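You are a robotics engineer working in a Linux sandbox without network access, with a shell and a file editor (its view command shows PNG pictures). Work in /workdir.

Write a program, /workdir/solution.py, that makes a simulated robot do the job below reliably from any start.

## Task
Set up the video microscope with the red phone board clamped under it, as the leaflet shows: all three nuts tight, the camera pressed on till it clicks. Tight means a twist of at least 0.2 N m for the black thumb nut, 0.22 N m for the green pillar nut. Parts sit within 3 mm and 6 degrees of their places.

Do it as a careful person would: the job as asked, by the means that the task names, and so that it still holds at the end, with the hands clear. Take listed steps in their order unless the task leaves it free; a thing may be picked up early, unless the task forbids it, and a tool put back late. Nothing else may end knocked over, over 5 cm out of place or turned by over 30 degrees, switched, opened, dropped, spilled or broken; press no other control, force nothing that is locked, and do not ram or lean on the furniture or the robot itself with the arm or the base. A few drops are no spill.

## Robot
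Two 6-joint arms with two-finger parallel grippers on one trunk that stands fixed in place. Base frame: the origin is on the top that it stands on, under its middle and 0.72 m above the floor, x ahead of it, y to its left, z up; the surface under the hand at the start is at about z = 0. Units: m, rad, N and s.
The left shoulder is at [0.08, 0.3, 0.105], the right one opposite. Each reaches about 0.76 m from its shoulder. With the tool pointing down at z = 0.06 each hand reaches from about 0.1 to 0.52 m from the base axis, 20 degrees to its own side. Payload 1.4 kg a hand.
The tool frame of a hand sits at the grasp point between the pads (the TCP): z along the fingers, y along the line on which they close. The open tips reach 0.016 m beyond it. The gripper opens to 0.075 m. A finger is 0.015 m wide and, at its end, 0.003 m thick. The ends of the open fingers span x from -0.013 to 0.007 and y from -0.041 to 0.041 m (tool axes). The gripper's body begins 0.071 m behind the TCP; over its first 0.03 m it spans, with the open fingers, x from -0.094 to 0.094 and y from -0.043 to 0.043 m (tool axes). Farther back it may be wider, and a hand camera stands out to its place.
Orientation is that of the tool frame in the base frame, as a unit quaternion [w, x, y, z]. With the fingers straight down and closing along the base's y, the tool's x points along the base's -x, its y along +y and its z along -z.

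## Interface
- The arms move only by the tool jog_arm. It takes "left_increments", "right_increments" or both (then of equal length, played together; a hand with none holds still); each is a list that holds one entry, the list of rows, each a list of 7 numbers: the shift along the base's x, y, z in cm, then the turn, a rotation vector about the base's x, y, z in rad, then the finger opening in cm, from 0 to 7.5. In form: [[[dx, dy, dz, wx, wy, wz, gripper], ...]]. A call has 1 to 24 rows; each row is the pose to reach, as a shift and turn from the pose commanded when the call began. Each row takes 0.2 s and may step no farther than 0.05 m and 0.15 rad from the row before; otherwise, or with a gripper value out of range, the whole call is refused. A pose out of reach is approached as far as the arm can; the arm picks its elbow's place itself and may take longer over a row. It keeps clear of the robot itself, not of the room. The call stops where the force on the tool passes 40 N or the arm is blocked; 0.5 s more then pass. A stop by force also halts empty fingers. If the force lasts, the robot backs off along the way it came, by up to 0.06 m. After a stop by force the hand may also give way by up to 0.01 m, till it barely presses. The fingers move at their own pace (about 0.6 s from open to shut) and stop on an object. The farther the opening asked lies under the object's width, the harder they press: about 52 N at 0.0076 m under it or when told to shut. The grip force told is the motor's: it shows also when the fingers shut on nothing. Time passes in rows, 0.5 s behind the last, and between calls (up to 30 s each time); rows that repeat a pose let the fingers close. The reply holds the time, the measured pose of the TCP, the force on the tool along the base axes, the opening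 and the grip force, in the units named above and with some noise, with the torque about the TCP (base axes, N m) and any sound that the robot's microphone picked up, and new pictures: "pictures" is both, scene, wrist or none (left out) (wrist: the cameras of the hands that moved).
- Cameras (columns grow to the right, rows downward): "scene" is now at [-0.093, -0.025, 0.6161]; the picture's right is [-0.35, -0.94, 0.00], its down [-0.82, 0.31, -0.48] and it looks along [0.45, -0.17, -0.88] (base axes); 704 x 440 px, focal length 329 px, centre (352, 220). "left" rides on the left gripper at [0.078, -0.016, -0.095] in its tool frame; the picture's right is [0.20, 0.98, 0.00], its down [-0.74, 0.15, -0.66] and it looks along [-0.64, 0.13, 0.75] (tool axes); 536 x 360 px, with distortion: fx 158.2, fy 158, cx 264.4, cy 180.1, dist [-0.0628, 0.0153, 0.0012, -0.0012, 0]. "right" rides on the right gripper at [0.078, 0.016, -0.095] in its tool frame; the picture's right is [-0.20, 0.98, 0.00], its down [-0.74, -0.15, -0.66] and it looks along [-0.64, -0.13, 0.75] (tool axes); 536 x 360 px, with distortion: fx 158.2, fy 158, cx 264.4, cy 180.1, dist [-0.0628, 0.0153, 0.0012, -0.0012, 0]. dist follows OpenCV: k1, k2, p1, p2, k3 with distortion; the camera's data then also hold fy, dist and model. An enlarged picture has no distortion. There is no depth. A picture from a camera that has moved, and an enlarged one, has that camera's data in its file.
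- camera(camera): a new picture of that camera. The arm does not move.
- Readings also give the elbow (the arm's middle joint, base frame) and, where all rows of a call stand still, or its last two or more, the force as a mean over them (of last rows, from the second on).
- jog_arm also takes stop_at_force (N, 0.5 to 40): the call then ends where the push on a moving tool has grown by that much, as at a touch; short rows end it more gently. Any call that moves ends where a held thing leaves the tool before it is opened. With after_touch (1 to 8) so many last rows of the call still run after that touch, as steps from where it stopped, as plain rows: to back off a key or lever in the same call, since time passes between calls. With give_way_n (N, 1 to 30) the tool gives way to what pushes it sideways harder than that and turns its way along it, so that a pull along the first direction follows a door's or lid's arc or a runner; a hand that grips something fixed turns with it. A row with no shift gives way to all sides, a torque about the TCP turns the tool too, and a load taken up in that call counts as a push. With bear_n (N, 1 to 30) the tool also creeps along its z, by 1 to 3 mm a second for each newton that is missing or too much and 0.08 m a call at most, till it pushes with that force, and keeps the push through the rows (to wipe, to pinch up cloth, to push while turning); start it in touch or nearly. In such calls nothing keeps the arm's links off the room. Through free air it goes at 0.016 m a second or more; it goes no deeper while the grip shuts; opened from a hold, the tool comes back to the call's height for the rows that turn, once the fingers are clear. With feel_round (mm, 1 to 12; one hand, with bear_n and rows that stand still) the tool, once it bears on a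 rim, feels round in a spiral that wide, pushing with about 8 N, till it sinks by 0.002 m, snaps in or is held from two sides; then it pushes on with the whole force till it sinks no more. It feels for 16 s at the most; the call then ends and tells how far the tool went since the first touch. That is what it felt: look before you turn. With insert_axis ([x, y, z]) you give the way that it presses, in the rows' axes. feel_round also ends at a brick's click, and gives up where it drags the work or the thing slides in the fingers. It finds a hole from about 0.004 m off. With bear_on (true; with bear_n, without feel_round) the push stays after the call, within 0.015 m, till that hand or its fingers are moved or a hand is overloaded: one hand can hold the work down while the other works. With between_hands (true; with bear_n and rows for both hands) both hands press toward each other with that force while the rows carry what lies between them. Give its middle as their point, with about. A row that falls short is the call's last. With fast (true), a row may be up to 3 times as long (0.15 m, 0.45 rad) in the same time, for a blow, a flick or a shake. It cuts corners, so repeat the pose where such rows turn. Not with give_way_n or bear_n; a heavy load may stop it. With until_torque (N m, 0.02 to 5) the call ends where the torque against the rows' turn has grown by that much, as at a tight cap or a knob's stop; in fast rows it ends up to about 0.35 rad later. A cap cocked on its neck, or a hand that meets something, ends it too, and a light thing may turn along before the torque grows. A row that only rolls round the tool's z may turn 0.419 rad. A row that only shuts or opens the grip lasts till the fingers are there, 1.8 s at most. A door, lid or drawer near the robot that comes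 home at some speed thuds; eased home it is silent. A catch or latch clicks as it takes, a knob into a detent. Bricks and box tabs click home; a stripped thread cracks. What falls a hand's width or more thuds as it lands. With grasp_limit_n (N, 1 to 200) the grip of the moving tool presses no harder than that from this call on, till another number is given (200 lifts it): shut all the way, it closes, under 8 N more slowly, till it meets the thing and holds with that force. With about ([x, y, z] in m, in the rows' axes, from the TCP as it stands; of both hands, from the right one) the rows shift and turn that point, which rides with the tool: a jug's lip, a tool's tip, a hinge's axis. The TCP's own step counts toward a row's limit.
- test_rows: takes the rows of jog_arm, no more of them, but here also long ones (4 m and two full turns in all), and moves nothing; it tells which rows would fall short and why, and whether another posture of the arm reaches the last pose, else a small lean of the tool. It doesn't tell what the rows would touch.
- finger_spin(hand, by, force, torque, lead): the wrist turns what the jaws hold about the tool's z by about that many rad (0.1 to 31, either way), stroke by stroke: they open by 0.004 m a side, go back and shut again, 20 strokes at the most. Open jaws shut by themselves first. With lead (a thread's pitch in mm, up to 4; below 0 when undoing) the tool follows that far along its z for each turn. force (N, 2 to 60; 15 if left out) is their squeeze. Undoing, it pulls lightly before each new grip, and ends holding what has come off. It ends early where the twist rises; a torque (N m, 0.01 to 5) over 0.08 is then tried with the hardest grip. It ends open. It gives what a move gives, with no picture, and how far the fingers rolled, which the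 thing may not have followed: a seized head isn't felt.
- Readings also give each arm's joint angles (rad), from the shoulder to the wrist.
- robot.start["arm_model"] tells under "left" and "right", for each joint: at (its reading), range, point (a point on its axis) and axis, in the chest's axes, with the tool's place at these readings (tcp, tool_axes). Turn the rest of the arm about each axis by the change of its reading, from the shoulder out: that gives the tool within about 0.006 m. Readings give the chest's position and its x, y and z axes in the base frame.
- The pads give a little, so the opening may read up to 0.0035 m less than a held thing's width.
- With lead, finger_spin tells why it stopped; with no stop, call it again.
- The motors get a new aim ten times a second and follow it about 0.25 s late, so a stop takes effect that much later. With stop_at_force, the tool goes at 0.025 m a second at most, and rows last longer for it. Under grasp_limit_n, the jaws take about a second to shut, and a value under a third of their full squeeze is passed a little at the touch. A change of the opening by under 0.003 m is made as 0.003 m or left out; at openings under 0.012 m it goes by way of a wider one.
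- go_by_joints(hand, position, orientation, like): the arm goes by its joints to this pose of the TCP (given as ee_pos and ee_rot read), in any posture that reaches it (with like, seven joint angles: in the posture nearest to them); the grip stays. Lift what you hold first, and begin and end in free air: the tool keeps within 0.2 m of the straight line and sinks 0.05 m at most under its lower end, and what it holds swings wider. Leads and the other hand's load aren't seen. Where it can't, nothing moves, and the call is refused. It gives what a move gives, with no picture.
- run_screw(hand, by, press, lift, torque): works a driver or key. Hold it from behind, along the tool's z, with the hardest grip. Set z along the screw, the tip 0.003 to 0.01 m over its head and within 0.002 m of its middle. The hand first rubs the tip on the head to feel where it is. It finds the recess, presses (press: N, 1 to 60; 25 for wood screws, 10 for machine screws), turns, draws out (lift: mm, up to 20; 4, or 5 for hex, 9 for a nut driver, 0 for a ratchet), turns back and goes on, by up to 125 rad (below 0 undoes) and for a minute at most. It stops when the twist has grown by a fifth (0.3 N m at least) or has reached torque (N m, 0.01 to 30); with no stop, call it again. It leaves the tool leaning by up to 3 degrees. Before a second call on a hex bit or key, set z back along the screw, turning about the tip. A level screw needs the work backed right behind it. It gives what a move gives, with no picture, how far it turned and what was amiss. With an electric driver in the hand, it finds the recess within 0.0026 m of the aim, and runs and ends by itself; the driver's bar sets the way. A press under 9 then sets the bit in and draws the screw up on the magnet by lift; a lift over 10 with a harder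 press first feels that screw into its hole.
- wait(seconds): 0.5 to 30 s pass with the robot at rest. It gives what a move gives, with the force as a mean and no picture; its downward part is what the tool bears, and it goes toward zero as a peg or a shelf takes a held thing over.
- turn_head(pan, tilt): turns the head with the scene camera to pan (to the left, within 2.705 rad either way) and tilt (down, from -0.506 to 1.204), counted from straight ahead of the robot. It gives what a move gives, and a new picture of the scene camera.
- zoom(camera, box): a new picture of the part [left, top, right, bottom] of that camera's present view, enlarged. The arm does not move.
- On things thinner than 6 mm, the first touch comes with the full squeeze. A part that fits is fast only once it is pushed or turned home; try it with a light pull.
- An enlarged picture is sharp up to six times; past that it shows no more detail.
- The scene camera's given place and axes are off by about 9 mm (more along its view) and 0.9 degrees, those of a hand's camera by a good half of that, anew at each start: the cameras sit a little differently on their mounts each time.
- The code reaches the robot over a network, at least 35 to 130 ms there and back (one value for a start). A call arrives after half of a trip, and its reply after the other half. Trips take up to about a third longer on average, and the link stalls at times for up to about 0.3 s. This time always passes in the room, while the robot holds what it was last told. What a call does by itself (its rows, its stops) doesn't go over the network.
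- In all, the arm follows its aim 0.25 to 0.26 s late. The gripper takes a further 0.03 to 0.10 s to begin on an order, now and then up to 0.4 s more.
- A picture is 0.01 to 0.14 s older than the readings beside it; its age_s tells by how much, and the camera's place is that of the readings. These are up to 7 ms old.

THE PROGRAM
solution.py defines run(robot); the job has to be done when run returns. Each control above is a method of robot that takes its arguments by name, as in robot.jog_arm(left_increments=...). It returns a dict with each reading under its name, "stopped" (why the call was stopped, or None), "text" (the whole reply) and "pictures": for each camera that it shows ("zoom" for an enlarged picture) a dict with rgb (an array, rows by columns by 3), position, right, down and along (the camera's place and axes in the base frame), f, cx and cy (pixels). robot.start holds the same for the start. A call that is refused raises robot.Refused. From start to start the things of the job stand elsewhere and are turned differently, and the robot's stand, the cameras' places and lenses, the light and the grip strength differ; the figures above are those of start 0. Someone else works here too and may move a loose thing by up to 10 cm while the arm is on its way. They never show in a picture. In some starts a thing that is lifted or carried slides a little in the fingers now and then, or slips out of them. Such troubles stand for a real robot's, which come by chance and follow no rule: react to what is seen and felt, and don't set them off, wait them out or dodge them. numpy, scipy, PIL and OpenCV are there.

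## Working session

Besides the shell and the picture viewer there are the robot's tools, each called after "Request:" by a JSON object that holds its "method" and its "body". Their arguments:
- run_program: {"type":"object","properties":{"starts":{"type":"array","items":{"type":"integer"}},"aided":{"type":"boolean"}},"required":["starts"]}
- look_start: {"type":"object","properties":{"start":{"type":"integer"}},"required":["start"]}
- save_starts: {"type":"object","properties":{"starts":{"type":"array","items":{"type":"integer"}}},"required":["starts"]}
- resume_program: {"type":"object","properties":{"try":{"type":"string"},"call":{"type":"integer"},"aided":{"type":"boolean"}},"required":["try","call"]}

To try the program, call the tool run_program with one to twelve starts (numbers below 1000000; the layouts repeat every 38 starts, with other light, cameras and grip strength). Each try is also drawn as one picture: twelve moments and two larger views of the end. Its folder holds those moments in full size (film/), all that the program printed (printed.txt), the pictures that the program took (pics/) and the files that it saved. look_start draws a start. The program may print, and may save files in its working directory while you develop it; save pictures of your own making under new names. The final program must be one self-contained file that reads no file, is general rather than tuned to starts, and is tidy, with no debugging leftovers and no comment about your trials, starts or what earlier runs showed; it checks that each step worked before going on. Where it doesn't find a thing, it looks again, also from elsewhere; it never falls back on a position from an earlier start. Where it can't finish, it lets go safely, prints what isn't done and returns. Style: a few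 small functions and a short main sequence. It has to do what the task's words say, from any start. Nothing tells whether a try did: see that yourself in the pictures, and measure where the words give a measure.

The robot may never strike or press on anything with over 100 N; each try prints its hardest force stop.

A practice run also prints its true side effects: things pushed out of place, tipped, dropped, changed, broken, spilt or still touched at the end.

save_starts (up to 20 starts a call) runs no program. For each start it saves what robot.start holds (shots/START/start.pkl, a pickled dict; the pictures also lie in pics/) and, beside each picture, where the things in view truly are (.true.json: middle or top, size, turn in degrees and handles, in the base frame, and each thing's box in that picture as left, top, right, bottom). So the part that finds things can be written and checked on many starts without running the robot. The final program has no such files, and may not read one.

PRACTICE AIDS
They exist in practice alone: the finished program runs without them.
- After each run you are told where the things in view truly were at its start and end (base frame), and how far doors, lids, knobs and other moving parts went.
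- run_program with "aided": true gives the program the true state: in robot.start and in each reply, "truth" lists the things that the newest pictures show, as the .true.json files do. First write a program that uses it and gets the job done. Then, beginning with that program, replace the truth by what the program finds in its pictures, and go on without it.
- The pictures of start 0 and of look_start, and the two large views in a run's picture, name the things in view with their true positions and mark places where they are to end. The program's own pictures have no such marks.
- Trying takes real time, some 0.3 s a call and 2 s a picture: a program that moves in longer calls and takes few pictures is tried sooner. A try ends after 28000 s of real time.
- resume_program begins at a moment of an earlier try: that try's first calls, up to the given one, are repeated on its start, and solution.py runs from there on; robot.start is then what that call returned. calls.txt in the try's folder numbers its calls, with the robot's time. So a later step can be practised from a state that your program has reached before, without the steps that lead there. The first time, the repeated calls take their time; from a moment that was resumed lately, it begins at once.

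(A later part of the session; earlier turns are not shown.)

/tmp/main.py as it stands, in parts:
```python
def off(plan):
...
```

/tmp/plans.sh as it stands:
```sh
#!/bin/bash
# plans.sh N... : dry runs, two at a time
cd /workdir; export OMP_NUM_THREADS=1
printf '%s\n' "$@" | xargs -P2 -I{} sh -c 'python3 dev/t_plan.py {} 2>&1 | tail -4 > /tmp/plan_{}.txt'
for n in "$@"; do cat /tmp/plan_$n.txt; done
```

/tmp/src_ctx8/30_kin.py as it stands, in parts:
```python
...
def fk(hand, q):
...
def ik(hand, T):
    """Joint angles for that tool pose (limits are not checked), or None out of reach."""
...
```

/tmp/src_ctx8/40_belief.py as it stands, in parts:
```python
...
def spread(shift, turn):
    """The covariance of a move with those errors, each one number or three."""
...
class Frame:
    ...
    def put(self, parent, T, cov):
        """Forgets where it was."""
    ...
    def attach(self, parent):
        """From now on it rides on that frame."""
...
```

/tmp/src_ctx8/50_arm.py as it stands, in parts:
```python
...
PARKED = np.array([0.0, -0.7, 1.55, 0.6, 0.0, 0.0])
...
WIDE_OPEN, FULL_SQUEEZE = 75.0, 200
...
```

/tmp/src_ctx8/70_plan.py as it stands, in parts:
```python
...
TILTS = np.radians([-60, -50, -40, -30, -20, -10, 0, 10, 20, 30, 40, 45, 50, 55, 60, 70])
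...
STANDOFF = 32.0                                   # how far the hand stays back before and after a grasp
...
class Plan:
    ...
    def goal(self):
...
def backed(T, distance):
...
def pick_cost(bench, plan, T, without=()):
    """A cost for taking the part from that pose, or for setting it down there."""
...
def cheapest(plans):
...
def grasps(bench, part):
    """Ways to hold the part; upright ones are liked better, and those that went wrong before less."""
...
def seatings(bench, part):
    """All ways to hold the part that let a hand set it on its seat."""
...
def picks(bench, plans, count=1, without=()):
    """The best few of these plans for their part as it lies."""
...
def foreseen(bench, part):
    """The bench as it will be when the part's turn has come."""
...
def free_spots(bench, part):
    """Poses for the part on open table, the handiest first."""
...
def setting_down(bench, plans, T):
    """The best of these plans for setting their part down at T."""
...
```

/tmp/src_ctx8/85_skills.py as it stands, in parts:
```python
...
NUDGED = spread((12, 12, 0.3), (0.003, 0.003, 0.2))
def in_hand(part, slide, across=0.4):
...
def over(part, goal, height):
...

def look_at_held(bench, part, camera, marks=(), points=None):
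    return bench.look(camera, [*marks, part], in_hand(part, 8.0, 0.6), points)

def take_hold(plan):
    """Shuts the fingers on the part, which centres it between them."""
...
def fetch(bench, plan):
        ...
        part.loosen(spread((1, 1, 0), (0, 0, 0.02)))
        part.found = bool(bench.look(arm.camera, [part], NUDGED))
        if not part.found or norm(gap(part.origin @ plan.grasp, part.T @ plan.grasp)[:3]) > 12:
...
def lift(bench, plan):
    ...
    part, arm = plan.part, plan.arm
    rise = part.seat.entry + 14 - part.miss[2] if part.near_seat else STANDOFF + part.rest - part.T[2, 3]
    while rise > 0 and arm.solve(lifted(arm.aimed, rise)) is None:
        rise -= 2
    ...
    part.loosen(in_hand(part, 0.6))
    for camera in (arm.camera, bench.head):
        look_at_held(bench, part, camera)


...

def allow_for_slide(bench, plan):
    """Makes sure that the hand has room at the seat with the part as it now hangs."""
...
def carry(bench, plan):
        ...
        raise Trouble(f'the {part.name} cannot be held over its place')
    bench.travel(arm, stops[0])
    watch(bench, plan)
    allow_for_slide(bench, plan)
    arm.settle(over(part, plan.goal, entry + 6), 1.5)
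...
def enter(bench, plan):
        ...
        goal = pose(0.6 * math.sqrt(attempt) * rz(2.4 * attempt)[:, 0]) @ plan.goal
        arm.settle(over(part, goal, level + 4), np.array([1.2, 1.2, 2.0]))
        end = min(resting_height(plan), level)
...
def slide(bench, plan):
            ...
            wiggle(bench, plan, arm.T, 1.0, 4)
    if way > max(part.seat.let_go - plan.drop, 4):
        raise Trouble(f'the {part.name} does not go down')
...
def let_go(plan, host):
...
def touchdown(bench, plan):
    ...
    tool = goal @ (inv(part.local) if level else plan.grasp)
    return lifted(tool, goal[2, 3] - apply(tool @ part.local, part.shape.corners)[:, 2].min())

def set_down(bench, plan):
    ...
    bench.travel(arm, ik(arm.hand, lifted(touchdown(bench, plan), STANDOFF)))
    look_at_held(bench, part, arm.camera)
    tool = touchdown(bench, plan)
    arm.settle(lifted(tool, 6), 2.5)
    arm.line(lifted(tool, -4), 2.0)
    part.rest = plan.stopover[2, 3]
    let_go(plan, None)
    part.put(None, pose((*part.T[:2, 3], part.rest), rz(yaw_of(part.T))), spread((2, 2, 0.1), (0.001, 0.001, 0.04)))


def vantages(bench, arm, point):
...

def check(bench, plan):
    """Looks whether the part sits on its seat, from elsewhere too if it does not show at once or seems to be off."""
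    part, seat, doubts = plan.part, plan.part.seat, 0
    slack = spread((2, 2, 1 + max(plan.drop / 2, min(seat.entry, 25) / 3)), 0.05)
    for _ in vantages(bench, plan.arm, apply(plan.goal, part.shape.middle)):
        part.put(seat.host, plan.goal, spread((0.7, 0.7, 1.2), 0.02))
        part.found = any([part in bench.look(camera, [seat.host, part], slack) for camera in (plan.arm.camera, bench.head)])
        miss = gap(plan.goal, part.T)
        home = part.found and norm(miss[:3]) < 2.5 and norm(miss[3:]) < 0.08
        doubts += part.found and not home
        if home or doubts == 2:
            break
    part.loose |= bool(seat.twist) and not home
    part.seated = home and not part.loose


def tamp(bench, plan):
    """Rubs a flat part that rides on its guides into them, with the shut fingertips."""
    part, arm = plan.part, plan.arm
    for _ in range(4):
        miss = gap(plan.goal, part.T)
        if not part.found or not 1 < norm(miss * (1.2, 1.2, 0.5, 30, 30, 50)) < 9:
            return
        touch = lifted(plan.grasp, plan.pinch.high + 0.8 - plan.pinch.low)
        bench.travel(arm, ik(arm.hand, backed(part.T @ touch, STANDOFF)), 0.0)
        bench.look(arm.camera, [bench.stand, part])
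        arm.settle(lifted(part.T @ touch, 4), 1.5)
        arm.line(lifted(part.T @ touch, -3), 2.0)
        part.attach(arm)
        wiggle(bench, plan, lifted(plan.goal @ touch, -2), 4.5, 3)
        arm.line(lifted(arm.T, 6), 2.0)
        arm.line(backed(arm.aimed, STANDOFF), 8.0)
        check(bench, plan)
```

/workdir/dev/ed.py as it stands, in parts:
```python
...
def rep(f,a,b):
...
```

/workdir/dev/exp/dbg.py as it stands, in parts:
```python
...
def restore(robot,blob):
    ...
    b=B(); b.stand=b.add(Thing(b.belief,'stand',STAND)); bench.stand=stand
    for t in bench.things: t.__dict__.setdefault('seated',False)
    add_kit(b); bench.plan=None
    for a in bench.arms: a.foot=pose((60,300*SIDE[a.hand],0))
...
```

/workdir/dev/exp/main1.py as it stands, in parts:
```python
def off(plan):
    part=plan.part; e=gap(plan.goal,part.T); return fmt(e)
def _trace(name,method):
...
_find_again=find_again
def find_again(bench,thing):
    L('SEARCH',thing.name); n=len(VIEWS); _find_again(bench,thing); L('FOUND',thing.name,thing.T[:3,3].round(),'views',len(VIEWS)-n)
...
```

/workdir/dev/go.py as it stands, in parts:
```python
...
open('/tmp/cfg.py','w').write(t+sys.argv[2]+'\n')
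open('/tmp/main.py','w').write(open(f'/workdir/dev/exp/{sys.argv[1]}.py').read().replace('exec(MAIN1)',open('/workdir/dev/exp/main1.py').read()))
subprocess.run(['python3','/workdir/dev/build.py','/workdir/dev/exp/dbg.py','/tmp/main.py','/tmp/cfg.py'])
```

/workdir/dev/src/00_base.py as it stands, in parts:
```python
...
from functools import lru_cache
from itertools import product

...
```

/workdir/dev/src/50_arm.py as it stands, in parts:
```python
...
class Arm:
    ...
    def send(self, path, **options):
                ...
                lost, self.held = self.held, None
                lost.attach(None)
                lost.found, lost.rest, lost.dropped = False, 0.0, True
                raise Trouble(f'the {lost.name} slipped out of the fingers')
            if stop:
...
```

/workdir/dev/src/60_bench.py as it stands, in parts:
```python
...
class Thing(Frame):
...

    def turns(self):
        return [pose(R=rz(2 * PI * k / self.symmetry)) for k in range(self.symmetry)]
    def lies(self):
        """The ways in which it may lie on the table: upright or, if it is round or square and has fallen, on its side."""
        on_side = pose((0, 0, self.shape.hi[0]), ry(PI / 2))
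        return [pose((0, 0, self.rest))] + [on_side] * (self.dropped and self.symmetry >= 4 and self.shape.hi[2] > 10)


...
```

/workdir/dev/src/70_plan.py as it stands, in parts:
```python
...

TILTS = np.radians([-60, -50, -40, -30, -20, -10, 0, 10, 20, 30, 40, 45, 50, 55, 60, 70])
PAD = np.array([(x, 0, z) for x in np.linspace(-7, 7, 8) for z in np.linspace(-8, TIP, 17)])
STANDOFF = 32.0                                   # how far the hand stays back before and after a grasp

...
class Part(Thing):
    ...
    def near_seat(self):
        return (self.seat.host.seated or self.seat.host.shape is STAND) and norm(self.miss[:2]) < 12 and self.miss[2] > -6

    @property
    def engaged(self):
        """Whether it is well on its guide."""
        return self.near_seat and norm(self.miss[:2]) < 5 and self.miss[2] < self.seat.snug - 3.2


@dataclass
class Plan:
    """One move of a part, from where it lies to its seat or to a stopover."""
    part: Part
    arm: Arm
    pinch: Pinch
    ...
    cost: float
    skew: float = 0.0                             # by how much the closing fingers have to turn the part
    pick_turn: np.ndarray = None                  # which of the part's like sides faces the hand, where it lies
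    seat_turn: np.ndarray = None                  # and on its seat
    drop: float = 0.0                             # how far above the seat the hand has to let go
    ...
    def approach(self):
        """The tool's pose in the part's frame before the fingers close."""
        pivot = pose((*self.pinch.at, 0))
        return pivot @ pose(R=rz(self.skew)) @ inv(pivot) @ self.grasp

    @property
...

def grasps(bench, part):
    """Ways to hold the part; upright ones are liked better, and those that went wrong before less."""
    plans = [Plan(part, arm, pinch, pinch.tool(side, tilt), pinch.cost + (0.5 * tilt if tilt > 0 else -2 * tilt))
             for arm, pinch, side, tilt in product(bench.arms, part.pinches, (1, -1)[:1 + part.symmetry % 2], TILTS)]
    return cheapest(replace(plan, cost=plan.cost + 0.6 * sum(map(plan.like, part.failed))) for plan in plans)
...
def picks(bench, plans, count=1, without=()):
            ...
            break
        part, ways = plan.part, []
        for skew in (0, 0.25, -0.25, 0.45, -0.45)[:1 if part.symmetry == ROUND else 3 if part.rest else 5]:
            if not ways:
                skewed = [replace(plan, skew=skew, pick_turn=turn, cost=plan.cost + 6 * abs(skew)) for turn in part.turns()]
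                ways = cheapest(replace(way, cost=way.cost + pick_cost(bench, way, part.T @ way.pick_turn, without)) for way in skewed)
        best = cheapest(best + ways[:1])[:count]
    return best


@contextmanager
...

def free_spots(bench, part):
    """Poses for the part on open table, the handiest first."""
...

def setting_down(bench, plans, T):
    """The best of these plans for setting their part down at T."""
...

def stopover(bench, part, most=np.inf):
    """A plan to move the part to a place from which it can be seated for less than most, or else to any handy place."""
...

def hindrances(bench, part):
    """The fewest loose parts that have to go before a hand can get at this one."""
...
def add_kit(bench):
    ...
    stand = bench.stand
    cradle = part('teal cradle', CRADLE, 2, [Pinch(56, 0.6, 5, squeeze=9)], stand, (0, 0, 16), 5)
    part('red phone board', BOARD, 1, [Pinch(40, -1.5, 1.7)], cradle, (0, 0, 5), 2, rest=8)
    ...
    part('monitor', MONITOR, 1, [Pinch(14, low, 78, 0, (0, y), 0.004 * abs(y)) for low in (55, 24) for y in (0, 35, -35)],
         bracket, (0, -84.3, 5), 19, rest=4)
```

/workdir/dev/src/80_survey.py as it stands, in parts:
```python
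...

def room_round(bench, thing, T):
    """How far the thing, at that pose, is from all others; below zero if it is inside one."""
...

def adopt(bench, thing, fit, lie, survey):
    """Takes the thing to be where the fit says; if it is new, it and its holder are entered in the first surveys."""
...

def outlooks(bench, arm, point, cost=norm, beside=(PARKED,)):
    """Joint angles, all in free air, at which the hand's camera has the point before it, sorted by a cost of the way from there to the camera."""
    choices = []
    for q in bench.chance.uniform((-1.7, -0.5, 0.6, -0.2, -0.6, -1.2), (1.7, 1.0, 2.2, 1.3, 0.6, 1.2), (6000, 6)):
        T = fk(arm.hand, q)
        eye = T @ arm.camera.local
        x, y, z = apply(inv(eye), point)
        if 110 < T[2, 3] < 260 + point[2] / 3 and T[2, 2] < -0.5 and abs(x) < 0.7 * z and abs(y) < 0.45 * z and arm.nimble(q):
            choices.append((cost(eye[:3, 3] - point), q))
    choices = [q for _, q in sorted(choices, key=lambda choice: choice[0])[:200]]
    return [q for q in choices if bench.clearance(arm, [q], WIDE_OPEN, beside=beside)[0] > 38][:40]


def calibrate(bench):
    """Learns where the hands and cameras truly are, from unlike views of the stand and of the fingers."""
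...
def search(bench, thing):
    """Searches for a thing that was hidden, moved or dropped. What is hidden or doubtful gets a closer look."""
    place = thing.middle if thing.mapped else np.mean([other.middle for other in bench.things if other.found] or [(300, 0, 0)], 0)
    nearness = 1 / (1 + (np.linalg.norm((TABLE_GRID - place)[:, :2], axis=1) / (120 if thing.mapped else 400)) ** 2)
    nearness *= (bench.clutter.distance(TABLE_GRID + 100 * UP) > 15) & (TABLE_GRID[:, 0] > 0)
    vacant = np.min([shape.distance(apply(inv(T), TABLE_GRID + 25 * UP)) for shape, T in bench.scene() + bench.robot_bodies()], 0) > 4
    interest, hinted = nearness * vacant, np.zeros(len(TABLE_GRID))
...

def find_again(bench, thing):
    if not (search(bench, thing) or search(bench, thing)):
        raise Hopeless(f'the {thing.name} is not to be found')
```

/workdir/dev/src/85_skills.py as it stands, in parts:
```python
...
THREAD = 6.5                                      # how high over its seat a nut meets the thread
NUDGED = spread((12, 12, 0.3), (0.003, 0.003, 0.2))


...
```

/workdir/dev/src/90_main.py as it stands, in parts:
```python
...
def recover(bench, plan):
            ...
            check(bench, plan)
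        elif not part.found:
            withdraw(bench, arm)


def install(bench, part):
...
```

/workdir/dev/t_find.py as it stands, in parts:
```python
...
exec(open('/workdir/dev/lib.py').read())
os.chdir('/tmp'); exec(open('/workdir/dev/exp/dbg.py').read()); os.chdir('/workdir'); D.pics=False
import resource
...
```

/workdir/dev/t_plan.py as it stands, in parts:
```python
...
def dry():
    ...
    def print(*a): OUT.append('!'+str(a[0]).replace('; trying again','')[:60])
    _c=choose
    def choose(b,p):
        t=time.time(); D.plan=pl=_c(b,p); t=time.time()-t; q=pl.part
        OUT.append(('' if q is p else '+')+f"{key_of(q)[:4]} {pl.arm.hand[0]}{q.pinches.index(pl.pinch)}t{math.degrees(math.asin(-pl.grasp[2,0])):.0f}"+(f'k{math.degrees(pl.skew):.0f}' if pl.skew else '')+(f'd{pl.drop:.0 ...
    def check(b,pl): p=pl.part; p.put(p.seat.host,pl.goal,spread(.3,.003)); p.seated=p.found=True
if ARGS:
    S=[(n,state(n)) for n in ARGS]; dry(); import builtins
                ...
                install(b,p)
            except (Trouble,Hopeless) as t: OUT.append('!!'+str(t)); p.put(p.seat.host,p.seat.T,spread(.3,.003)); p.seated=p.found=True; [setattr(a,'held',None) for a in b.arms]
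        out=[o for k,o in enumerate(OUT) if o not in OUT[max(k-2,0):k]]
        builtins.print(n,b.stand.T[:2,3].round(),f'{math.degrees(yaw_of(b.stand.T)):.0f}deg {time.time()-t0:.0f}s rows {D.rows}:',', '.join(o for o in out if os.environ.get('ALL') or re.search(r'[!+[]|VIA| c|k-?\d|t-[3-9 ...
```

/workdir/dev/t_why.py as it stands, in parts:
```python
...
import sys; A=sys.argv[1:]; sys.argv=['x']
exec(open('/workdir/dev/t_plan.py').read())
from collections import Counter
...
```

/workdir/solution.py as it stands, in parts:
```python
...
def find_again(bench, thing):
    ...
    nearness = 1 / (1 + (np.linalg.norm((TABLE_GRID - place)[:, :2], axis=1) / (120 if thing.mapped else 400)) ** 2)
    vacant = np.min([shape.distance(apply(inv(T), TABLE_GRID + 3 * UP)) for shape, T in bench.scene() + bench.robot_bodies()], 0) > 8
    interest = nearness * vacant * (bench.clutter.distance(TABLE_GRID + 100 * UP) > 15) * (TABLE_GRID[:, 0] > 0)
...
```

```bash
cd /workdir; cat > /tmp/e3.py <<'EOF'
exec(open('/workdir/dev/ed.py').read())
rep('80',"or [(300, 0, 0)], 0)","or TABLE_GRID, 0)")
rep('80',"TABLE_GRID + 25 * UP)) for shape, T in bench.scene() + bench.robot_bodies()], 0) > 4","TABLE_GRID + 3 * UP)) for shape, T in bench.scene() + bench.robot_bodies()], 0) > 8")
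# ---- plan
rep('70','55, 60, 70])','55, 60, 70, 90])')
rep('70','''        return (self.seat.host.seated or self.seat.host.shape is STAND) and norm(self.miss[:2]) < 12 and self.miss[2] > -6
''','''        return (self.seat.host.seated or self.seat.host.shape is STAND) and norm(self.miss[:2]) < 12 and self.miss[2] > -6 and self.upright
''')
rep('70','''        return self.near_seat and norm(self.miss[:2]) < 5 and self.miss[2] < self.seat.snug - 3.2
''','''        return self.near_seat and norm(self.miss[:2]) < 5 and self.miss[2] < self.seat.snug - 3.2

    @property
    def home(self):
        """Whether it is on its seat; what lies between low guides must not ride on them."""
        miss, rise = gap(self.seat.T, self.T), (self.corners - apply(self.seat.T, self.shape.corners))[:, 2].max()
        return self.found and norm(miss[:3]) < 2.5 and norm(miss[3:]) < 0.08 and (self.seat.snug > 6 or rise < 1.3 + 0.3 * len(self.failed))
''')
sub('70','def free_spots','def setting_down','''def free_spots(bench, part, lie=np.eye(4)):
    """Poses for the part, lying so, on open table, the handiest first."""
    grid = np.stack(np.meshgrid(np.arange(0, 640, 10), np.arange(-600, 600, 10), 10.0, indexing='ij'), -1).reshape(-1, 3)
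    fixed = bench.scene(part) + [(FOOT_ZONE, arm.foot) for arm in bench.arms] + [MAST]
    room = np.min([bench.clutter.distance(grid)] + [shape.distance(apply(inv(T), grid)) for shape, T in fixed], 0).reshape(64, 120)
    places, spots = grid[(np.abs(grid[:, 0] - 320) < 200) & (np.abs(grid[:, 1]) < 480)] * (1, 1, 0), []
    for turn in np.arange(0, 2 * PI / (part.symmetry if lie[2, 2] > 0.7 else 1) - 0.01, PI / 6):
        T = pose(R=rz(turn)) @ pose(-apply(lie, part.shape.middle) * (1, 1, 0)) @ lie
        cells = np.round((places[:, None] + apply(T, part.shape.sketch) - grid[0]) / 10).astype(int)
        least = room[cells[..., 0], cells[..., 1]].min(1)
        merit = np.where(least > 17, np.minimum(least, 50) - 0.06 * np.linalg.norm(places - (280, 0, 0), axis=1), -np.inf)
        for _ in range(16):
            best = merit.argmax()
            spots.append((merit[best], pose(places[best]) @ T))
            merit[np.linalg.norm(places - places[best], axis=1) < 70] = -np.inf
    return [T for merit, T in sorted(spots, key=lambda spot: -spot[0]) if merit > -np.inf]


''')
sub('70','def stopover(bench','def hindrances','''def first_holds(bench, part):
    """Each hand's best few ways to take the part as it lies."""
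    holds = grasps(bench, part)
    return cheapest(way for arm in bench.arms for way in picks(bench, [plan for plan in holds if plan.arm is arm], 6))


def best_stopover(bench, firsts, spots, onward, most=np.inf):
    """One of the first plans, made to end at the spot from which the onward plans cost least, and less than most."""
    part, best = firsts[0].part, None
    with foreseen(bench, part):
        costs = [min(setting_down(bench, onward, T).cost if onward else 9, 9) + k / len(spots) / 2 for k, T in enumerate(spots)]
    for k in np.argsort(costs):
        if costs[k] < most and norm(gap(part.T, spots[k]) * (1, 1, 1, 100, 100, 100 / part.symmetry)) > 40:
            first = setting_down(bench, firsts, spots[k])
            if costs[k] + first.cost / 3 < most:
                most, best = costs[k] + first.cost / 3, first
    return best


def stopover(bench, part, most=np.inf):
    """A plan to stand the part in a place from which it can be seated for less than most, or else in any handy place.

    A part on its side that no hand can stand up is first laid down turned another way.
    """
    firsts = first_holds(bench, part)
    if not firsts:
        return None
    with foreseen(bench, part):
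        plans = seatings(bench, part)
    onward = [plan for arm in bench.arms for plan in [p for p in plans if p.arm is arm][:4]]
    best = best_stopover(bench, firsts, free_spots(bench, part), onward, most)
    if best or part.upright or most < np.inf:
        return best
    slanting = [plan for plan in grasps(bench, part) if 0.7 < -plan.grasp[2, 0] < 0.75]
    return best_stopover(bench, firsts, free_spots(bench, part, part.lies()[-1])[::2], slanting, 9)


''')
rep('70','stand, (0, 0, 16), 5)','stand, (0, 0, 16.5), 4.5)')
rep('70','bracket, (0, -84.3, 5), 19, rest=4)','bracket, (0, -84.3, 6.5), 17.5, rest=4, let_go=8)')
# ---- skills
sub('85','def look_at_held','def take_hold','''def look_at_held(bench, part):
    """Looks how the part hangs in the fingers."""
    bench.look(part.parent.camera, [part], {part: in_hand(part, 8.0, 0.6)})


''')
rep('85','bench.look(arm.camera, [part], NUDGED))','bench.look(arm.camera, [part], {part: NUDGED, arm: SWAY}))')
sub('85','    rise = part.seat.entry + 14','    while rise > 0','''    rise = part.seat.entry + 14 - part.miss[2] if part.near_seat else STANDOFF + part.origin[2, 3] - part.T[2, 3]
''')
sub('85','    for camera in (arm.camera, bench.head):\n        look_at_held(bench, part, camera)\n','def allow_for_slide','''    look_at_held(bench, part)
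    bench.look(bench.head, [part], {arm: SWAY})


def attend(bench, plan):
    """Takes the idle hand to where its camera sees the held part and its seat from another side than the working one."""
    part, arm, idle = plan.part, plan.arm, plan.arm.other
    spot, work = part.seat.T[:3, 3] + UP * part.seat.entry, [plan.goal @ pose(R=rz(-k * plan.sweep / 3)) @ plan.grasp for k in range(4)]
    beside = [q for q in (arm.q, *(ik(arm.hand, lifted(T, plan.drop)) for T in work[:4 if plan.sweep else 1])) if q is not None]
    side, points = unit((arm.camera.T[:3, 3] - spot)[:2]), np.r_[part.corners[::3], lifted(plan.goal, part.seat.entry)[None, :3, 3]]
    points = np.r_[apply(lifted(plan.goal, part.seat.entry + 6), part.shape.sketch), apply(plan.goal, part.shape.sketch)]
    bodies = bench.scene(part) + arm.bodies(arm.q)

    def cost(way):
        return abs(norm(way) - 240) / 200 + 2 * abs(unit(way)[2] - 0.5) + abs(unit(way[:2]) @ side) / 2

    choices = outlooks(bench, idle, spot, cost, beside)
    shown = [in_sight(idle, q, points, bodies).mean() - k / 200 for k, q in enumerate(choices)]
    try:
        if choices:
            bench.swing(idle, choices[np.argmax(shown)])
    except Trouble:
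        bench.park(idle)


def watch(bench, plan):
    """Looks at the held part and what it is to go on, from both hands and from the head."""
    part, arm, stand = plan.part, plan.arm, bench.stand
    stand.loosen(spread((0.1, 0.1, 0), (0, 0, 0.001)))
    seen = bench.look(arm.other.camera, [stand], {stand: NUDGED / 4, arm.other: SWAY}) + bench.look(bench.head, [stand], {stand: NUDGED / 4})
    if not (seen or bench.look(arm.camera, [stand])):
        stand.found = False
        raise Trouble('the stand is not where it was')
    spot = part.seat.T[:3, 3] + UP * part.seat.entry
    marks = [t for t in bench.things if t is stand or t.seated and t.shape.distance(apply(inv(t.T), spot[None]))[0] < 45]
    near = np.r_[part.corners, spot + np.array([(x, y, -min(spot[2] - 10, 45)) for x in (-20, 20) for y in (-20, 20)])]
    part.loosen(in_hand(part, 0.5))
    look_at_held(bench, part)
    for camera in (arm.other.camera, bench.head, arm.camera):
        bench.look(camera, [*marks, part], {arm: SWAY}, near)


''')
rep('85','''    side, points = unit((arm.camera.T[:3, 3] - spot)[:2]), np.r_[part.corners[::3], lifted(plan.goal, part.seat.entry)[None, :3, 3]]
''','''    side = unit((arm.camera.T[:3, 3] - spot)[:2])
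''')
rep('85','''    bench.travel(arm, stops[0])
''','''    bench.travel(arm, stops[0])
    attend(bench, plan)
''')
rep('85','arm.settle(over(part, goal, level + 4), np.array([1.2, 1.2, 2.0]))','arm.glide(over(part, goal, level + 4))')
rep('85','''    if way > max(part.seat.let_go - plan.drop, 4):''','''    if way > max(part.seat.let_go - plan.drop, 4) or norm(part.miss[:2]) > 6:''')
rep('85','''    return lifted(tool, goal[2, 3] - apply(tool @ part.local, part.shape.corners)[:, 2].min())''',
 '''    return lifted(tool, apply(goal, part.shape.corners)[:, 2].min() - apply(tool @ part.local, part.shape.corners)[:, 2].min())''')
rep('85','    look_at_held(bench, part, arm.camera)\n    tool =','    look_at_held(bench, part)\n    tool =')
rep('85','''    part.rest = plan.stopover[2, 3]
    let_go(plan, None)
    part.put(None, pose((*part.T[:2, 3], part.rest), rz(yaw_of(part.T))), spread((2, 2, 0.1), (0.001, 0.001, 0.04)))
''','''    let_go(plan, None)
    part.put(None, levelled(part.T, plan.stopover @ plan.seat_turn), spread((2, 2, 0.1), (0.001, 0.001, 0.04)))
    part.rest = part.T[2, 3] * part.upright
''')
sub('85','def check(bench',None,'''def check(bench, plan):
    """Looks whether the part sits on its seat, from elsewhere too if it does not show at once or seems to be off."""
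    part, seat, arm, doubts = plan.part, plan.part.seat, plan.arm, 0
    slack = {part: spread((2, 2, 1 + max(plan.drop / 2, min(seat.entry, 25) / 3)), 0.05)}
    for _ in vantages(bench, arm, apply(seat.T, part.shape.middle)):
        part.put(seat.host, seat.T, spread((0.7, 0.7, 1.2), 0.02))
        part.found = any([part in bench.look(camera, [seat.host, part], slack) for camera in (arm.camera, arm.other.camera, bench.head)])
        doubts += part.found and not part.home
        if part.home or doubts == 2:
            break
    part.loose |= bool(seat.twist) and not part.home
    part.seated = part.home and not part.loose


def tamp(bench, plan):
    """Rubs a flat part that rides on its guides into them, with the shut fingertips."""
    part, arm = plan.part, plan.arm
    touch = plan.seat_turn @ lifted(plan.grasp, plan.pinch.high + 0.8 - plan.pinch.low)
    for hopping in (False, True):
        miss = norm(gap(part.seat.T, part.T) * (1.2, 1.2, 0.5, 30, 30, 50))
        if not part.found or miss > 9 or part.seated and miss < 1.3:
            return
        bench.travel(arm, ik(arm.hand, backed(part.T @ touch, STANDOFF)), 0.0)
        attend(bench, plan)
        bench.look(arm.camera, [bench.stand, part])
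        arm.settle(lifted(part.T @ touch, 4), 1.5)
        arm.line(lifted(part.T @ touch, -3), 2.0)
        part.attach(arm)
        wiggle(bench, plan, lifted(part.seat.T @ touch, -2), 4.5, 3, hopping)
        arm.line(lifted(arm.T, 6), 2.0)
        arm.line(backed(arm.aimed, STANDOFF), 8.0)
        check(bench, plan)


''')
rep('90','''        tamp(bench, plan)
''','''        tamp(bench, plan)
    if not part.seated:
        raise Trouble(f'the {part.name} does not sit right')
''')
EOF
python3 /tmp/e3.py; head -c 300 dev/src/85_skills.py | head -3; cat dev/build.py
```

```text
# ---------------------------------------------------------------- picking and placing

THREAD = 6.5                                      # how high over its seat a nut meets the thread
"""build.py [experiment.py ...]: solution.py = dev/src/*.py (+ experiment files, which may redefine run)"""
import glob, sys
text=''.join(open(f).read() for f in sorted(glob.glob('/workdir/dev/src/*.py'))).rstrip()+'\n'
for f in sys.argv[1:]: text+='\n\n'+open(f).read()
compile(text,'solution.py','exec'); open('/workdir/solution.py','w').write(text); print(len(text.split('\n')),'lines')
```

```bash
cd /workdir; cat > /tmp/e4.py <<'EOF'
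exec(open('/workdir/dev/ed.py').read())
sub('80','def room_round','def adopt','''def sunk(bench, thing, T):
    """Whether the thing, at that pose, would be well inside another."""
    shape, level = thing.shape, np.abs(T[2, :3]) < 0.7
    inner = np.concatenate([shape.middle + (shape.points - shape.middle) * np.where(level, share, 1) for share in (0.3, 0.8)])
    return any(other.distance(apply(inv(U) @ T, inner)).min() < -0.5 for other, U in bench.scene(thing))


def repose(bench, thing, T, lie, eye):
    """Where on its line of sight a thing rests that was seen at T, and the doubt about that."""
    way = (eye - T[:3, 3]) / (eye - T[:3, 3])[2]
    level = levelled(pose(way * (lie[2, 3] - T[2, 3])) @ T, lie)
    aslant = norm(gap(level, T)[3:]) > 0.1
    if not (thing.dropped and (aslant or sunk(bench, thing, level))):
        return level, ON_TABLE
    T = pose(-way * apply(T, thing.shape.corners)[:, 2].min()) @ T if aslant else level
    while sunk(bench, thing, T):
        T = pose(way / 2) @ T
    return T, spread((25, 25, 1.5), (0.05, 0.05, 0.2))


''')
sub('80','def find_again',None,'''def find_again(bench, thing):
    """Searches twice at the most, the second time as for a thing that has fallen."""
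    for _ in range(2):
        if search(bench, thing):
            return
        if thing.mapped:
            thing.lose()
    raise Hopeless(f'the {thing.name} is not to be found')


''')
rep('60','''    def turns(self):''','''    def lose(self):
        self.attach(None)
        self.found, self.dropped, self.rest = False, True, 0.0

    def turns(self):''')
rep('50','''                lost.attach(None)
                lost.found, lost.rest, lost.dropped = False, 0.0, True
''','''                lost.lose()
''')
rep('85','''NUDGED = spread((12, 12, 0.3), (0.003, 0.003, 0.2))
''','''NUDGED, FALLEN = spread((12, 12, 0.3), (0.003, 0.003, 0.2)), spread((8, 8, 4), (0.1, 0.1, 0.2))
''')
rep('85','{part: NUDGED, arm: SWAY}','{part: FALLEN if part.dropped else NUDGED, arm: SWAY}')
rep('85','''    part.loose |= bool(seat.twist) and not part.home
''','''    if not part.found:
        part.lose()
    part.loose |= bool(seat.twist) and not part.home
''')
rep('/workdir/dev/exp/dbg.py',"""    for t in bench.things: t.__dict__.setdefault('seated',False)
""","""    for t in bench.things: t.__dict__.setdefault('seated',False); t.__dict__.setdefault('dropped',False)
    bench.arms[1].other,bench.arms[0].other=bench.arms
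""")
rep('/workdir/dev/t_plan.py',"p.put(p.seat.host,pl.goal,spread(.3,.003)); p.seated=p.found=True\n","p.put(p.seat.host,p.seat.T,spread(.3,.003)); p.seated=p.found=True\n")
rep('/workdir/dev/t_plan.py',"""    _c=choose
""","""    _c=choose; _a=attend
    def att(b,pl):
        t=time.time(); _a(b,pl); o=pl.arm.other; w=o.camera.T[:3,3]-pl.part.seat.T[:3,3]-UP*pl.part.seat.entry
        if os.environ.get('ATT'): OUT.append('!parked' if np.abs(o.q-PARKED).max()<.1 else f'+{key_of(pl.part)[:3]} {norm(w):.0f}/{math.degrees(math.asin(unit(w)[2])):.0f} {time.time()-t:.0f}s')
    globals()['attend']=att
""")
rep('/workdir/dev/exp/main1.py',"""    part=plan.part; e=gap(plan.goal,part.T); return fmt(e)""","""    part=plan.part; return fmt(min((gap(g,part.T) for g in (plan.goal,part.seat.T)),key=lambda e:norm(e[3:])))""")
EOF
python3 /tmp/e4.py; python3 dev/build.py; ATT=1 dev/plans.sh 2 9
```

```text
2225 lines
2 [ 279. -135.] -0deg 60s rows 3680: !parked, +boa 327/30 0s, +cla 362/27 0s, +cla 384/33 0s, +thu 355/26 0s, +moni r2t55 VIA, !parked, +lon 297/4 1s, +lam 290/17 1s, +ora 257/-5 1s, +foc 315/15 1s, +bra 316/16 1s, +was 280/16 1s, +gre 342/11 1s, +len 272/21 1s, +cam 294/20 0s, +mon 371/24 0s
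9 [279. -85.] -0deg 51s rows 3828: +cra 399/41 1s, +boa 317/26 1s, +cla 380/24 0s, !parked, +thu 449/17 0s, +thu 312/18 0s, long l0t-10 VIA, +lon 270/5 0s, +lam 309/16 1s, oran r0t50k26 c3.7 VIA, +ora 257/13 0s, +foc 259/17 1s, +bra 287/18 1s, +was 312/25 0s, !parked, +len 268/19 0s, +cam 298/3 1s, +mon 245/10 0s
```

```bash
cd /workdir; cat > /tmp/e5.py <<'EOF'
exec(open('/workdir/dev/ed.py').read())
sub('80','def outlooks','def calibrate','''def outlooks(bench, arm, point, cost=norm, beside=(PARKED,)):
    """Joint angles, all in free air, at which the hand's camera has the point before it, sorted by a cost of the way from there to the camera."""
    choices = []
    for q in bench.chance.uniform((-1.7, -0.7, 0.6, -0.2, -0.9, -1.2), (1.7, 1.0, 2.2, 1.4, 0.9, 1.2), (12000, 6)):
        T = fk(arm.hand, q)
        eye = T @ arm.camera.local
        x, y, z = apply(inv(eye), point)
        if 110 < T[2, 3] < 260 + 0.7 * point[2] and T[2, 2] < -0.4 and abs(x) < 0.7 * z and abs(y) < 0.45 * z and arm.nimble(q):
            choices.append((cost(eye[:3, 3] - point), q))
    choices = (q for _, q in sorted(choices, key=lambda choice: choice[0]))
    return list(islice((q for q in choices if bench.clearance(arm, [q], WIDE_OPEN, beside=beside)[0] > 36), 40))


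''')
rep('00','from itertools import product','from itertools import islice, product')
EOF
python3 /tmp/e5.py; ATT=1 dev/plans.sh 2 9 15 6
```

```text
2 [ 279. -135.] -0deg 135s rows 3773: +cra 299/26 2s, +boa 320/37 1s, +cla 344/26 1s, +cla 391/33 1s, +thu 346/30 1s, +moni r2t55 VIA, +thu 320/35 1s, +lon 291/14 1s, +lam 261/17 1s, +ora 289/11 1s, +foc 247/15 1s, +bra 255/6 1s, +was 296/32 1s, +gre 292/17 1s, +len 257/25 1s, +cam 252/11 1s, +mon 264/24 1s
9 [279. -85.] -0deg 74s rows 3869: +cra 325/31 1s, +boa 319/35 1s, +cla 319/27 1s, +cla 367/36 1s, +thu 322/38 1s, +thu 325/27 1s, long l0t-10 VIA, +lon 299/19 1s, +lam 241/10 1s, oran r0t50k26 c3.7 VIA, +ora 290/17 1s, +foc 332/23 1s, +bra 306/31 1s, +was 267/22 1s, +gre 314/9 1s, +len 278/22 1s, +cam 279/15 1s, +mon 229/31 1s
15 [278.  16.] -0deg 80s rows 3769: +cra 357/34 1s, +boa 383/30 1s, clam l0t30k-14 VIA, +cla 376/33 1s, +cla 340/32 2s, +thu 312/26 1s, +thu 340/30 1s, long l0t20 VIA, +lon 245/1 1s, +lam 324/25 1s, +ora 265/18 1s, +foc 295/23 1s, +bra 314/26 1s, +was 229/17 1s, +gre 267/19 1s, +len 269/25 1s, +cam 233/16 1s, +mon 294/27 1s
6 [276. -86.] 0deg 189s rows 4292: !there is no clear way for the arm, +cra 347/22 1s, +boa 299/27 2s, +cla 335/24 1s, clam l0t50k14 c2.3 VIA, +cla 320/23 1s, +thu 333/30 1s, thum l0t-40 VIA, +thu 344/32 1s, +lon 323/31 1s, +lam 251/21 1s, +ora 243/24 1s, focu r0t0 VIA, +foc 322/32 1s, +bra 299/31 1s, +was 295/29 1s, +gre 275/24 1s, +len 295/28 1s, +cam 271/16 1s, moni r0t50 VIA, +mon 227/32 1s
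```

```bash
cd /workdir; cat > dev/t_lie.py <<'EOF'
# t_lie.py SEED COUNT [part indices]: dry runs with a part fallen on its side
import sys; A=sys.argv[1:]; sys.argv=['x']
exec(open('/workdir/dev/t_plan.py').read())
import builtins
rng=np.random.default_rng(int(A[0])); dry()
for trial in range(int(A[1])):
    n=rng.integers(20); k=rng.choice([int(a) for a in A[2:]] or [4,6,6,8,12,13,13,13,14]); b,parts=state(n); p=parts[k]
    for q in parts[:k]: q.put(q.seat.host,q.seat.T,spread(.3,.003)); q.seated=q.found=True
    p.lose(); lie=p.lies()[-1]; org=p.T[:3,3].copy()
    for _ in range(200):
        xy=org+(b.stand.T[:3,3]-org)*rng.uniform(0,.8)+rng.normal(0,30,3)
        T=pose(xy*(1,1,0),rz(rng.uniform(0,2*PI)))@lie
        if min(s.distance(apply(inv(U)@T,p.shape.points)).min() for s,U in b.scene(p)+b.robot_bodies())>2 and b.clutter.distance(apply(T,p.shape.sketch)).min()>2: break
    p.put(None,T,spread(.3,.003)); p.found=True; OUT=[]; t0=time.time(); D.rows=0
    try: install(b,p)
    except (Trouble,Hopeless) as t: OUT.append('!!'+str(t))
    builtins.print(n,T[:2,3].round(),round(math.degrees(math.atan2(T[1,2],T[0,2]))),f'{time.time()-t0:.0f}s',', '.join(OUT),flush=True)
EOF
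export OMP_NUM_THREADS=1; (timeout 550 python3 dev/t_lie.py 1 14 > /tmp/l1.txt 2>&1 &  timeout 550 python3 dev/t_lie.py 2 14 > /tmp/l2.txt 2>&1; wait); cat /tmp/l1.txt /tmp/l2.txt
```

```text
Traceback (most recent call last):
  File "/workdir/dev/t_lie.py", line 9, in <module>
    p.lose(); lie=p.lies()[-1]; org=p.T[:3,3].copy()
                  ~~~~~~^^
  File "/workdir/dev/src/60_bench.py", line 38, in lies
    return [pose((0, 0, self.rest))] + [on_side] * (self.dropped and self.symmetry >= 4 and self.shape.hi[2] > 10)
                                       ~~~~~~~~~~^~~~~~~~~~~~~~~~~~~~~~~~~~~~~~~~~~~~~~~~~~~~~~~~~~~~~~~~~~~~~~~~~
TypeError: can't multiply sequence by non-int of type 'numpy.bool'
Traceback (most recent call last):
  File "/workdir/dev/t_lie.py", line 9, in <module>
    p.lose(); lie=p.lies()[-1]; org=p.T[:3,3].copy()
                  ~~~~~~^^
  File "/workdir/dev/src/60_bench.py", line 38, in lies
    return [pose((0, 0, self.rest))] + [on_side] * (self.dropped and self.symmetry >= 4 and self.shape.hi[2] > 10)
                                       ~~~~~~~~~~^~~~~~~~~~~~~~~~~~~~~~~~~~~~~~~~~~~~~~~~~~~~~~~~~~~~~~~~~~~~~~~~~
TypeError: can't multiply sequence by non-int of type 'numpy.bool'
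```

```bash
cd /workdir; python3 - <<'EOF'
exec(open('/workdir/dev/ed.py').read())
rep('60','''        on_side = pose((0, 0, self.shape.hi[0]), ry(PI / 2))
        return [pose((0, 0, self.rest))] + [on_side] * (self.dropped and self.symmetry >= 4 and self.shape.hi[2] > 10)
''','''        lies = [pose((0, 0, self.rest)), pose((0, 0, self.shape.hi[0]), ry(PI / 2))]
        return lies if self.dropped and self.symmetry >= 4 and self.shape.hi[2] > 10 else lies[:1]
''')
EOF
export OMP_NUM_THREADS=1; (timeout 550 python3 dev/t_lie.py 1 14 > /tmp/l1.txt 2>&1 &  timeout 550 python3 dev/t_lie.py 2 14 > /tmp/l2.txt 2>&1; wait); cat /tmp/l1.txt /tmp/l2.txt
```

```text
9 [ 204. -173.] 163 5s gree r0t70
19 [463.   1.] -165 4s long l0t70d12 c2.6
18 [117. 167.] -80 2s long l0t70
7 [ 330. -307.] -58 4s lens r0t70
11 [ 344. -146.] -114 10s gree r0t-40 VIA, gree r0t40
15 [462. -27.] -52 3s !!no hand can take the zoom lens as it lies
13 [ 185. -113.] -128 3s !!no hand can take the zoom lens as it lies
5 [ 202. -300.] -70 5s lens r0t45
19 [475.  79.] -148 4s !!no hand can take the blue camera as it lies
17 [436. -28.] 152 14s thum r0t55 VIA, thum r0t0
12 [199.  19.] 155 11s thum l0t-40 c2.6 VIA, thum r0t10
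17 [ 316. -252.] 152 3s lens r0t55
9 [ 408. -320.] 102 3s !!no hand can take the zoom lens as it lies
3 [284. 169.] -75 2s long l0t70
16 [187. 196.] -98 4s long l0t70
19 [529.  48.] 54 4s !!no hand can take the long spacer as it lies
14 [411. -14.] -114 3s !!no hand can take the orange spacer as it lies
7 [261.   8.] -81 2s oran l0t90d12
19 [404. 111.] 71 4s long l1t70d36 c2.9
19 [538.  82.] 107 9s long l1t-60d36 c3.9
9 [ 326. -259.] -62 4s came r0t55
10 [108.  73.] 18 5s thum l0t50
14 [454.  29.] 76 17s +moni l3t0 VIA, oran l0t55
15 [433. 269.] -14 1s oran l0t90d24
5 [ 331. -189.] 67 7s !!no hand can take the left thumb nut as it lies
1 [ 347. -562.] 19 1s !!no hand can take the green nut as it lies
15 [435. -53.] -75 3s came r0t50
9 [558.  -2.] 1 0s !!no hand can take the orange spacer as it lies
```

```bash
cd /workdir; python3 - <<'EOF'
exec(open('/workdir/dev/ed.py').read())
rep('/workdir/dev/t_lie.py',"""    except (Trouble,Hopeless) as t: OUT.append('!!'+str(t))
""","""    except (Trouble,Hopeless) as t:
        near=sorted((round(o.shape.distance(apply(inv(o.T)@p.T,p.shape.points)).min()),key_of(o) or o.name) for o in b.things if o.found and o is not p)[:2]
        OUT.append('!!'+str(t)+f' near {near} clutter {b.clutter.distance(p.corners).min():.0f} picks {len(first_holds(b,p))} alone {len(picks(b,grasps(b,p),without=b.things))} stand {b.stand.T[:2,3].round()}')
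""")
rep('70','55, 60, 70, 90])','55, 60, 70, 90, 110, 130])')
EOF
export OMP_NUM_THREADS=1; (timeout 550 python3 dev/t_lie.py 1 24 > /tmp/l1.txt 2>&1 &  timeout 550 python3 dev/t_lie.py 2 24 > /tmp/l2.txt 2>&1; wait); cat /tmp/l1.txt /tmp/l2.txt | grep -E '!|VIA|t90'
```

```text
11 [ 344. -146.] -114 6s gree r0t-40 VIA, gree r0t40
15 [462. -27.] -52 32s lens r0t50 c2.4 VIA, lens l0t45
13 [ 185. -113.] -128 13s lens l0t70 VIA, lens l0t90
19 [475.  79.] -148 6s !!no hand can take the blue camera as it lies near [(49, 'stand'), (61, 'lamp')] clutter 34 picks 0 alone 1 stand [277. 114.]
17 [436. -28.] 152 16s thum r0t55 VIA, thum r0t0
12 [199.  19.] 155 16s thum l0t-40 c2.6 VIA, thum r0t10
9 [ 408. -320.] 102 6s !!no hand can take the zoom lens as it lies near [(53, 'stand'), (82, 'clamp')] clutter 134 picks 0 alone 1 stand [279. -85.]
0 [ 326. -277.] 103 3s came r0t90
13 [ 208. -146.] -166 8s lens r0t-50 c2.5 VIA, lens r0t45
10 [ 252. -239.] 17 23s lens r0t50 VIA, lens l0t90
8 [404.  22.] -17 9s !!no hand can take the long spacer as it lies near [(19, 'stand'), (54, 'holder')] clutter 164 picks 8 alone 1 stand [276. -85.]
4 [ 430. -314.] 139 5s !!no hand can take the zoom lens as it lies near [(13, 'stand'), (47, 'camera')] clutter 108 picks 0 alone 1 stand [ 278. -136.]
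2 [530. -60.] -42 7s !!no hand can take the left thumb nut as it lies near [(38, 'camera'), (45, 'lens')] clutter 131 picks 2 alone 1 stand [ 279. -135.]
19 [529.  48.] 54 3s !!no hand can take the long spacer as it lies near [(21, 'camera'), (54, 'lens')] clutter 9 picks 0 alone 0 stand [277. 114.]
14 [411. -14.] -114 3s !!no hand can take the orange spacer as it lies near [(8, 'stand'), (45, 'lamp')] clutter 113 picks 0 alone 1 stand [276. -85.]
7 [261.   8.] -81 2s oran l0t90d12
14 [454.  29.] 76 5s !!no hand can take the orange spacer as it lies near [(20, 'monitor'), (61, 'holder')] clutter 49 picks 1 alone 1 stand [276. -85.]
15 [433. 269.] -14 1s oran l0t90d24
5 [ 331. -189.] 67 9s !!no hand can take the left thumb nut as it lies near [(40, 'stand'), (41, 'washer')] clutter 105 picks 2 alone 1 stand [ 176. -184.]
1 [ 347. -562.] 19 12s gree r0t70 VIA, gree r0t50
9 [558.  -2.] 1 5s !!no hand can take the orange spacer as it lies near [(51, 'monitor'), (67, 'holder')] clutter 118 picks 1 alone 1 stand [279. -85.]
12 [261. 171.] 141 7s oran r0t90k-14d12 c3.7
```

```bash
cd /workdir; python3 - <<'EOF'
exec(open('/workdir/dev/ed.py').read())
rep('70','''    skew: float = 0.0                             # by how much the closing fingers have to turn the part
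''','''    skew: float = 0.0                             # by how much the closing fingers have to turn the part
    plumb: tuple = (0, 0, 1)                      # about this axis of its own
''')
rep('70','''        pivot = pose((*self.pinch.at, 0))
        return pivot @ pose(R=rz(self.skew)) @ inv(pivot) @ self.grasp
''','''        pivot = pose((*self.pinch.at, self.grasp[2, 3]))
        return pivot @ pose(R=rot(np.multiply(self.skew, self.plumb))) @ inv(pivot) @ self.grasp
''')
rep('70','''TILTS = np.radians([-60, -50, -40, -30, -20, -10, 0, 10, 20, 30, 40, 45, 50, 55, 60, 70, 90, 110, 130])
''','''TILTS = np.radians([-60, -50, -40, -30, -20, -10, 0, 10, 20, 30, 40, 45, 50, 55, 60, 70])
SIDE_TILTS = np.radians([40, 45, 50, 60, 70, 80, 90, 100, 115, 130, 140])          # for a part that lies on its side
''')
rep('70','def grasps(bench, part):','def grasps(bench, part, tilts=TILTS):')
rep('70','[:1 + part.symmetry % 2], TILTS)]','[:1 + part.symmetry % 2], tilts)]')
sub('70','        part, ways = plan.part, []','        best = cheapest(best + ways','''        part, ways = plan.part, []
        turns = part.turns()
        if not part.upright and part.symmetry == 4:
            turns += [pose((0, 0, part.shape.hi[2]), rx(PI)) @ turn for turn in turns]
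        for skew in (0, 0.25, -0.25, 0.45, -0.45)[:1 if part.symmetry == ROUND and part.upright else 3 if part.rest else 5]:
            if not ways:
                skewed = [replace(plan, skew=skew, plumb=(part.T @ turn)[2, :3], pick_turn=turn, cost=plan.cost + 6 * abs(skew)) for turn in turns]
                ways = cheapest(replace(way, cost=way.cost + pick_cost(bench, way, part.T @ way.pick_turn, without)) for way in skewed)
''')
rep('70','''    holds = grasps(bench, part)
    return cheapest''','''    holds = grasps(bench, part, TILTS if part.upright else SIDE_TILTS)
    return cheapest''')
sub('70','    slanting = [','def hindrances','''    return best_stopover(bench, firsts, free_spots(bench, part, part.lies()[-1]), grasps(bench, part, [PI / 4]), 9)


''')
EOF
export OMP_NUM_THREADS=1; (timeout 570 python3 dev/t_lie.py 1 24 > /tmp/l1.txt 2>&1 &  timeout 570 python3 dev/t_lie.py 2 24 > /tmp/l2.txt 2>&1; wait); cat /tmp/l1.txt /tmp/l2.txt | grep -E '!|VIA|t90|Error'; wc -l /tmp/l?.txt
```

```text
13 [ 185. -113.] -128 17s lens l0t80 VIA, lens l0t45
19 [475.  79.] -148 13s !!no hand can take the blue camera as it lies near [(49, 'stand'), (61, 'lamp')] clutter 34 picks 0 alone 1 stand [277. 114.]
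9 [ 408. -320.] 102 20s lens r0t50k-14 c3.2 VIA, lens l0t45
10 [ 252. -239.] 17 29s lens r0t50 VIA, lens l0t45
4 [ 430. -314.] 139 19s !!no hand can take the zoom lens as it lies near [(13, 'stand'), (47, 'camera')] clutter 108 picks 0 alone 1 stand [ 278. -136.]
2 [530. -60.] -42 17s !!no hand can take the left thumb nut as it lies near [(38, 'camera'), (45, 'lens')] clutter 131 picks 6 alone 0 stand [ 279. -135.]
19 [529.  48.] 54 34s +lens l0t45 VIA, long l1t50k26 c4.6 VIA, long l0t60d24
14 [411. -14.] -114 22s +moni l3t0 VIA, oran l0t55 c2.4
14 [454.  29.] 76 10s oran r0t50k26 c3.5 VIA, oran r0t45d12
15 [433. 269.] -14 7s !!no hand can take the orange spacer as it lies near [(55, 'monitor'), (70, 'holder')] clutter 159 picks 5 alone 1 stand [278.  16.]
5 [ 331. -189.] 67 27s !!no hand can take the left thumb nut as it lies near [(40, 'stand'), (41, 'washer')] clutter 105 picks 5 alone 1 stand [ 176. -184.]
1 [ 347. -562.] 19 14s gree r0t80 VIA, gree r0t50
9 [558.  -2.] 1 9s !!no hand can take the orange spacer as it lies near [(51, 'monitor'), (67, 'holder')] clutter 118 picks 2 alone 1 stand [279. -85.]
12 [261. 171.] 141 9s !!no hand can take the orange spacer as it lies near [(4, 'holder'), (44, 'stand')] clutter 173 picks 3 alone 1 stand [276.  16.]
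  24 /tmp/l1.txt
  16 /tmp/l2.txt
  40 total
```

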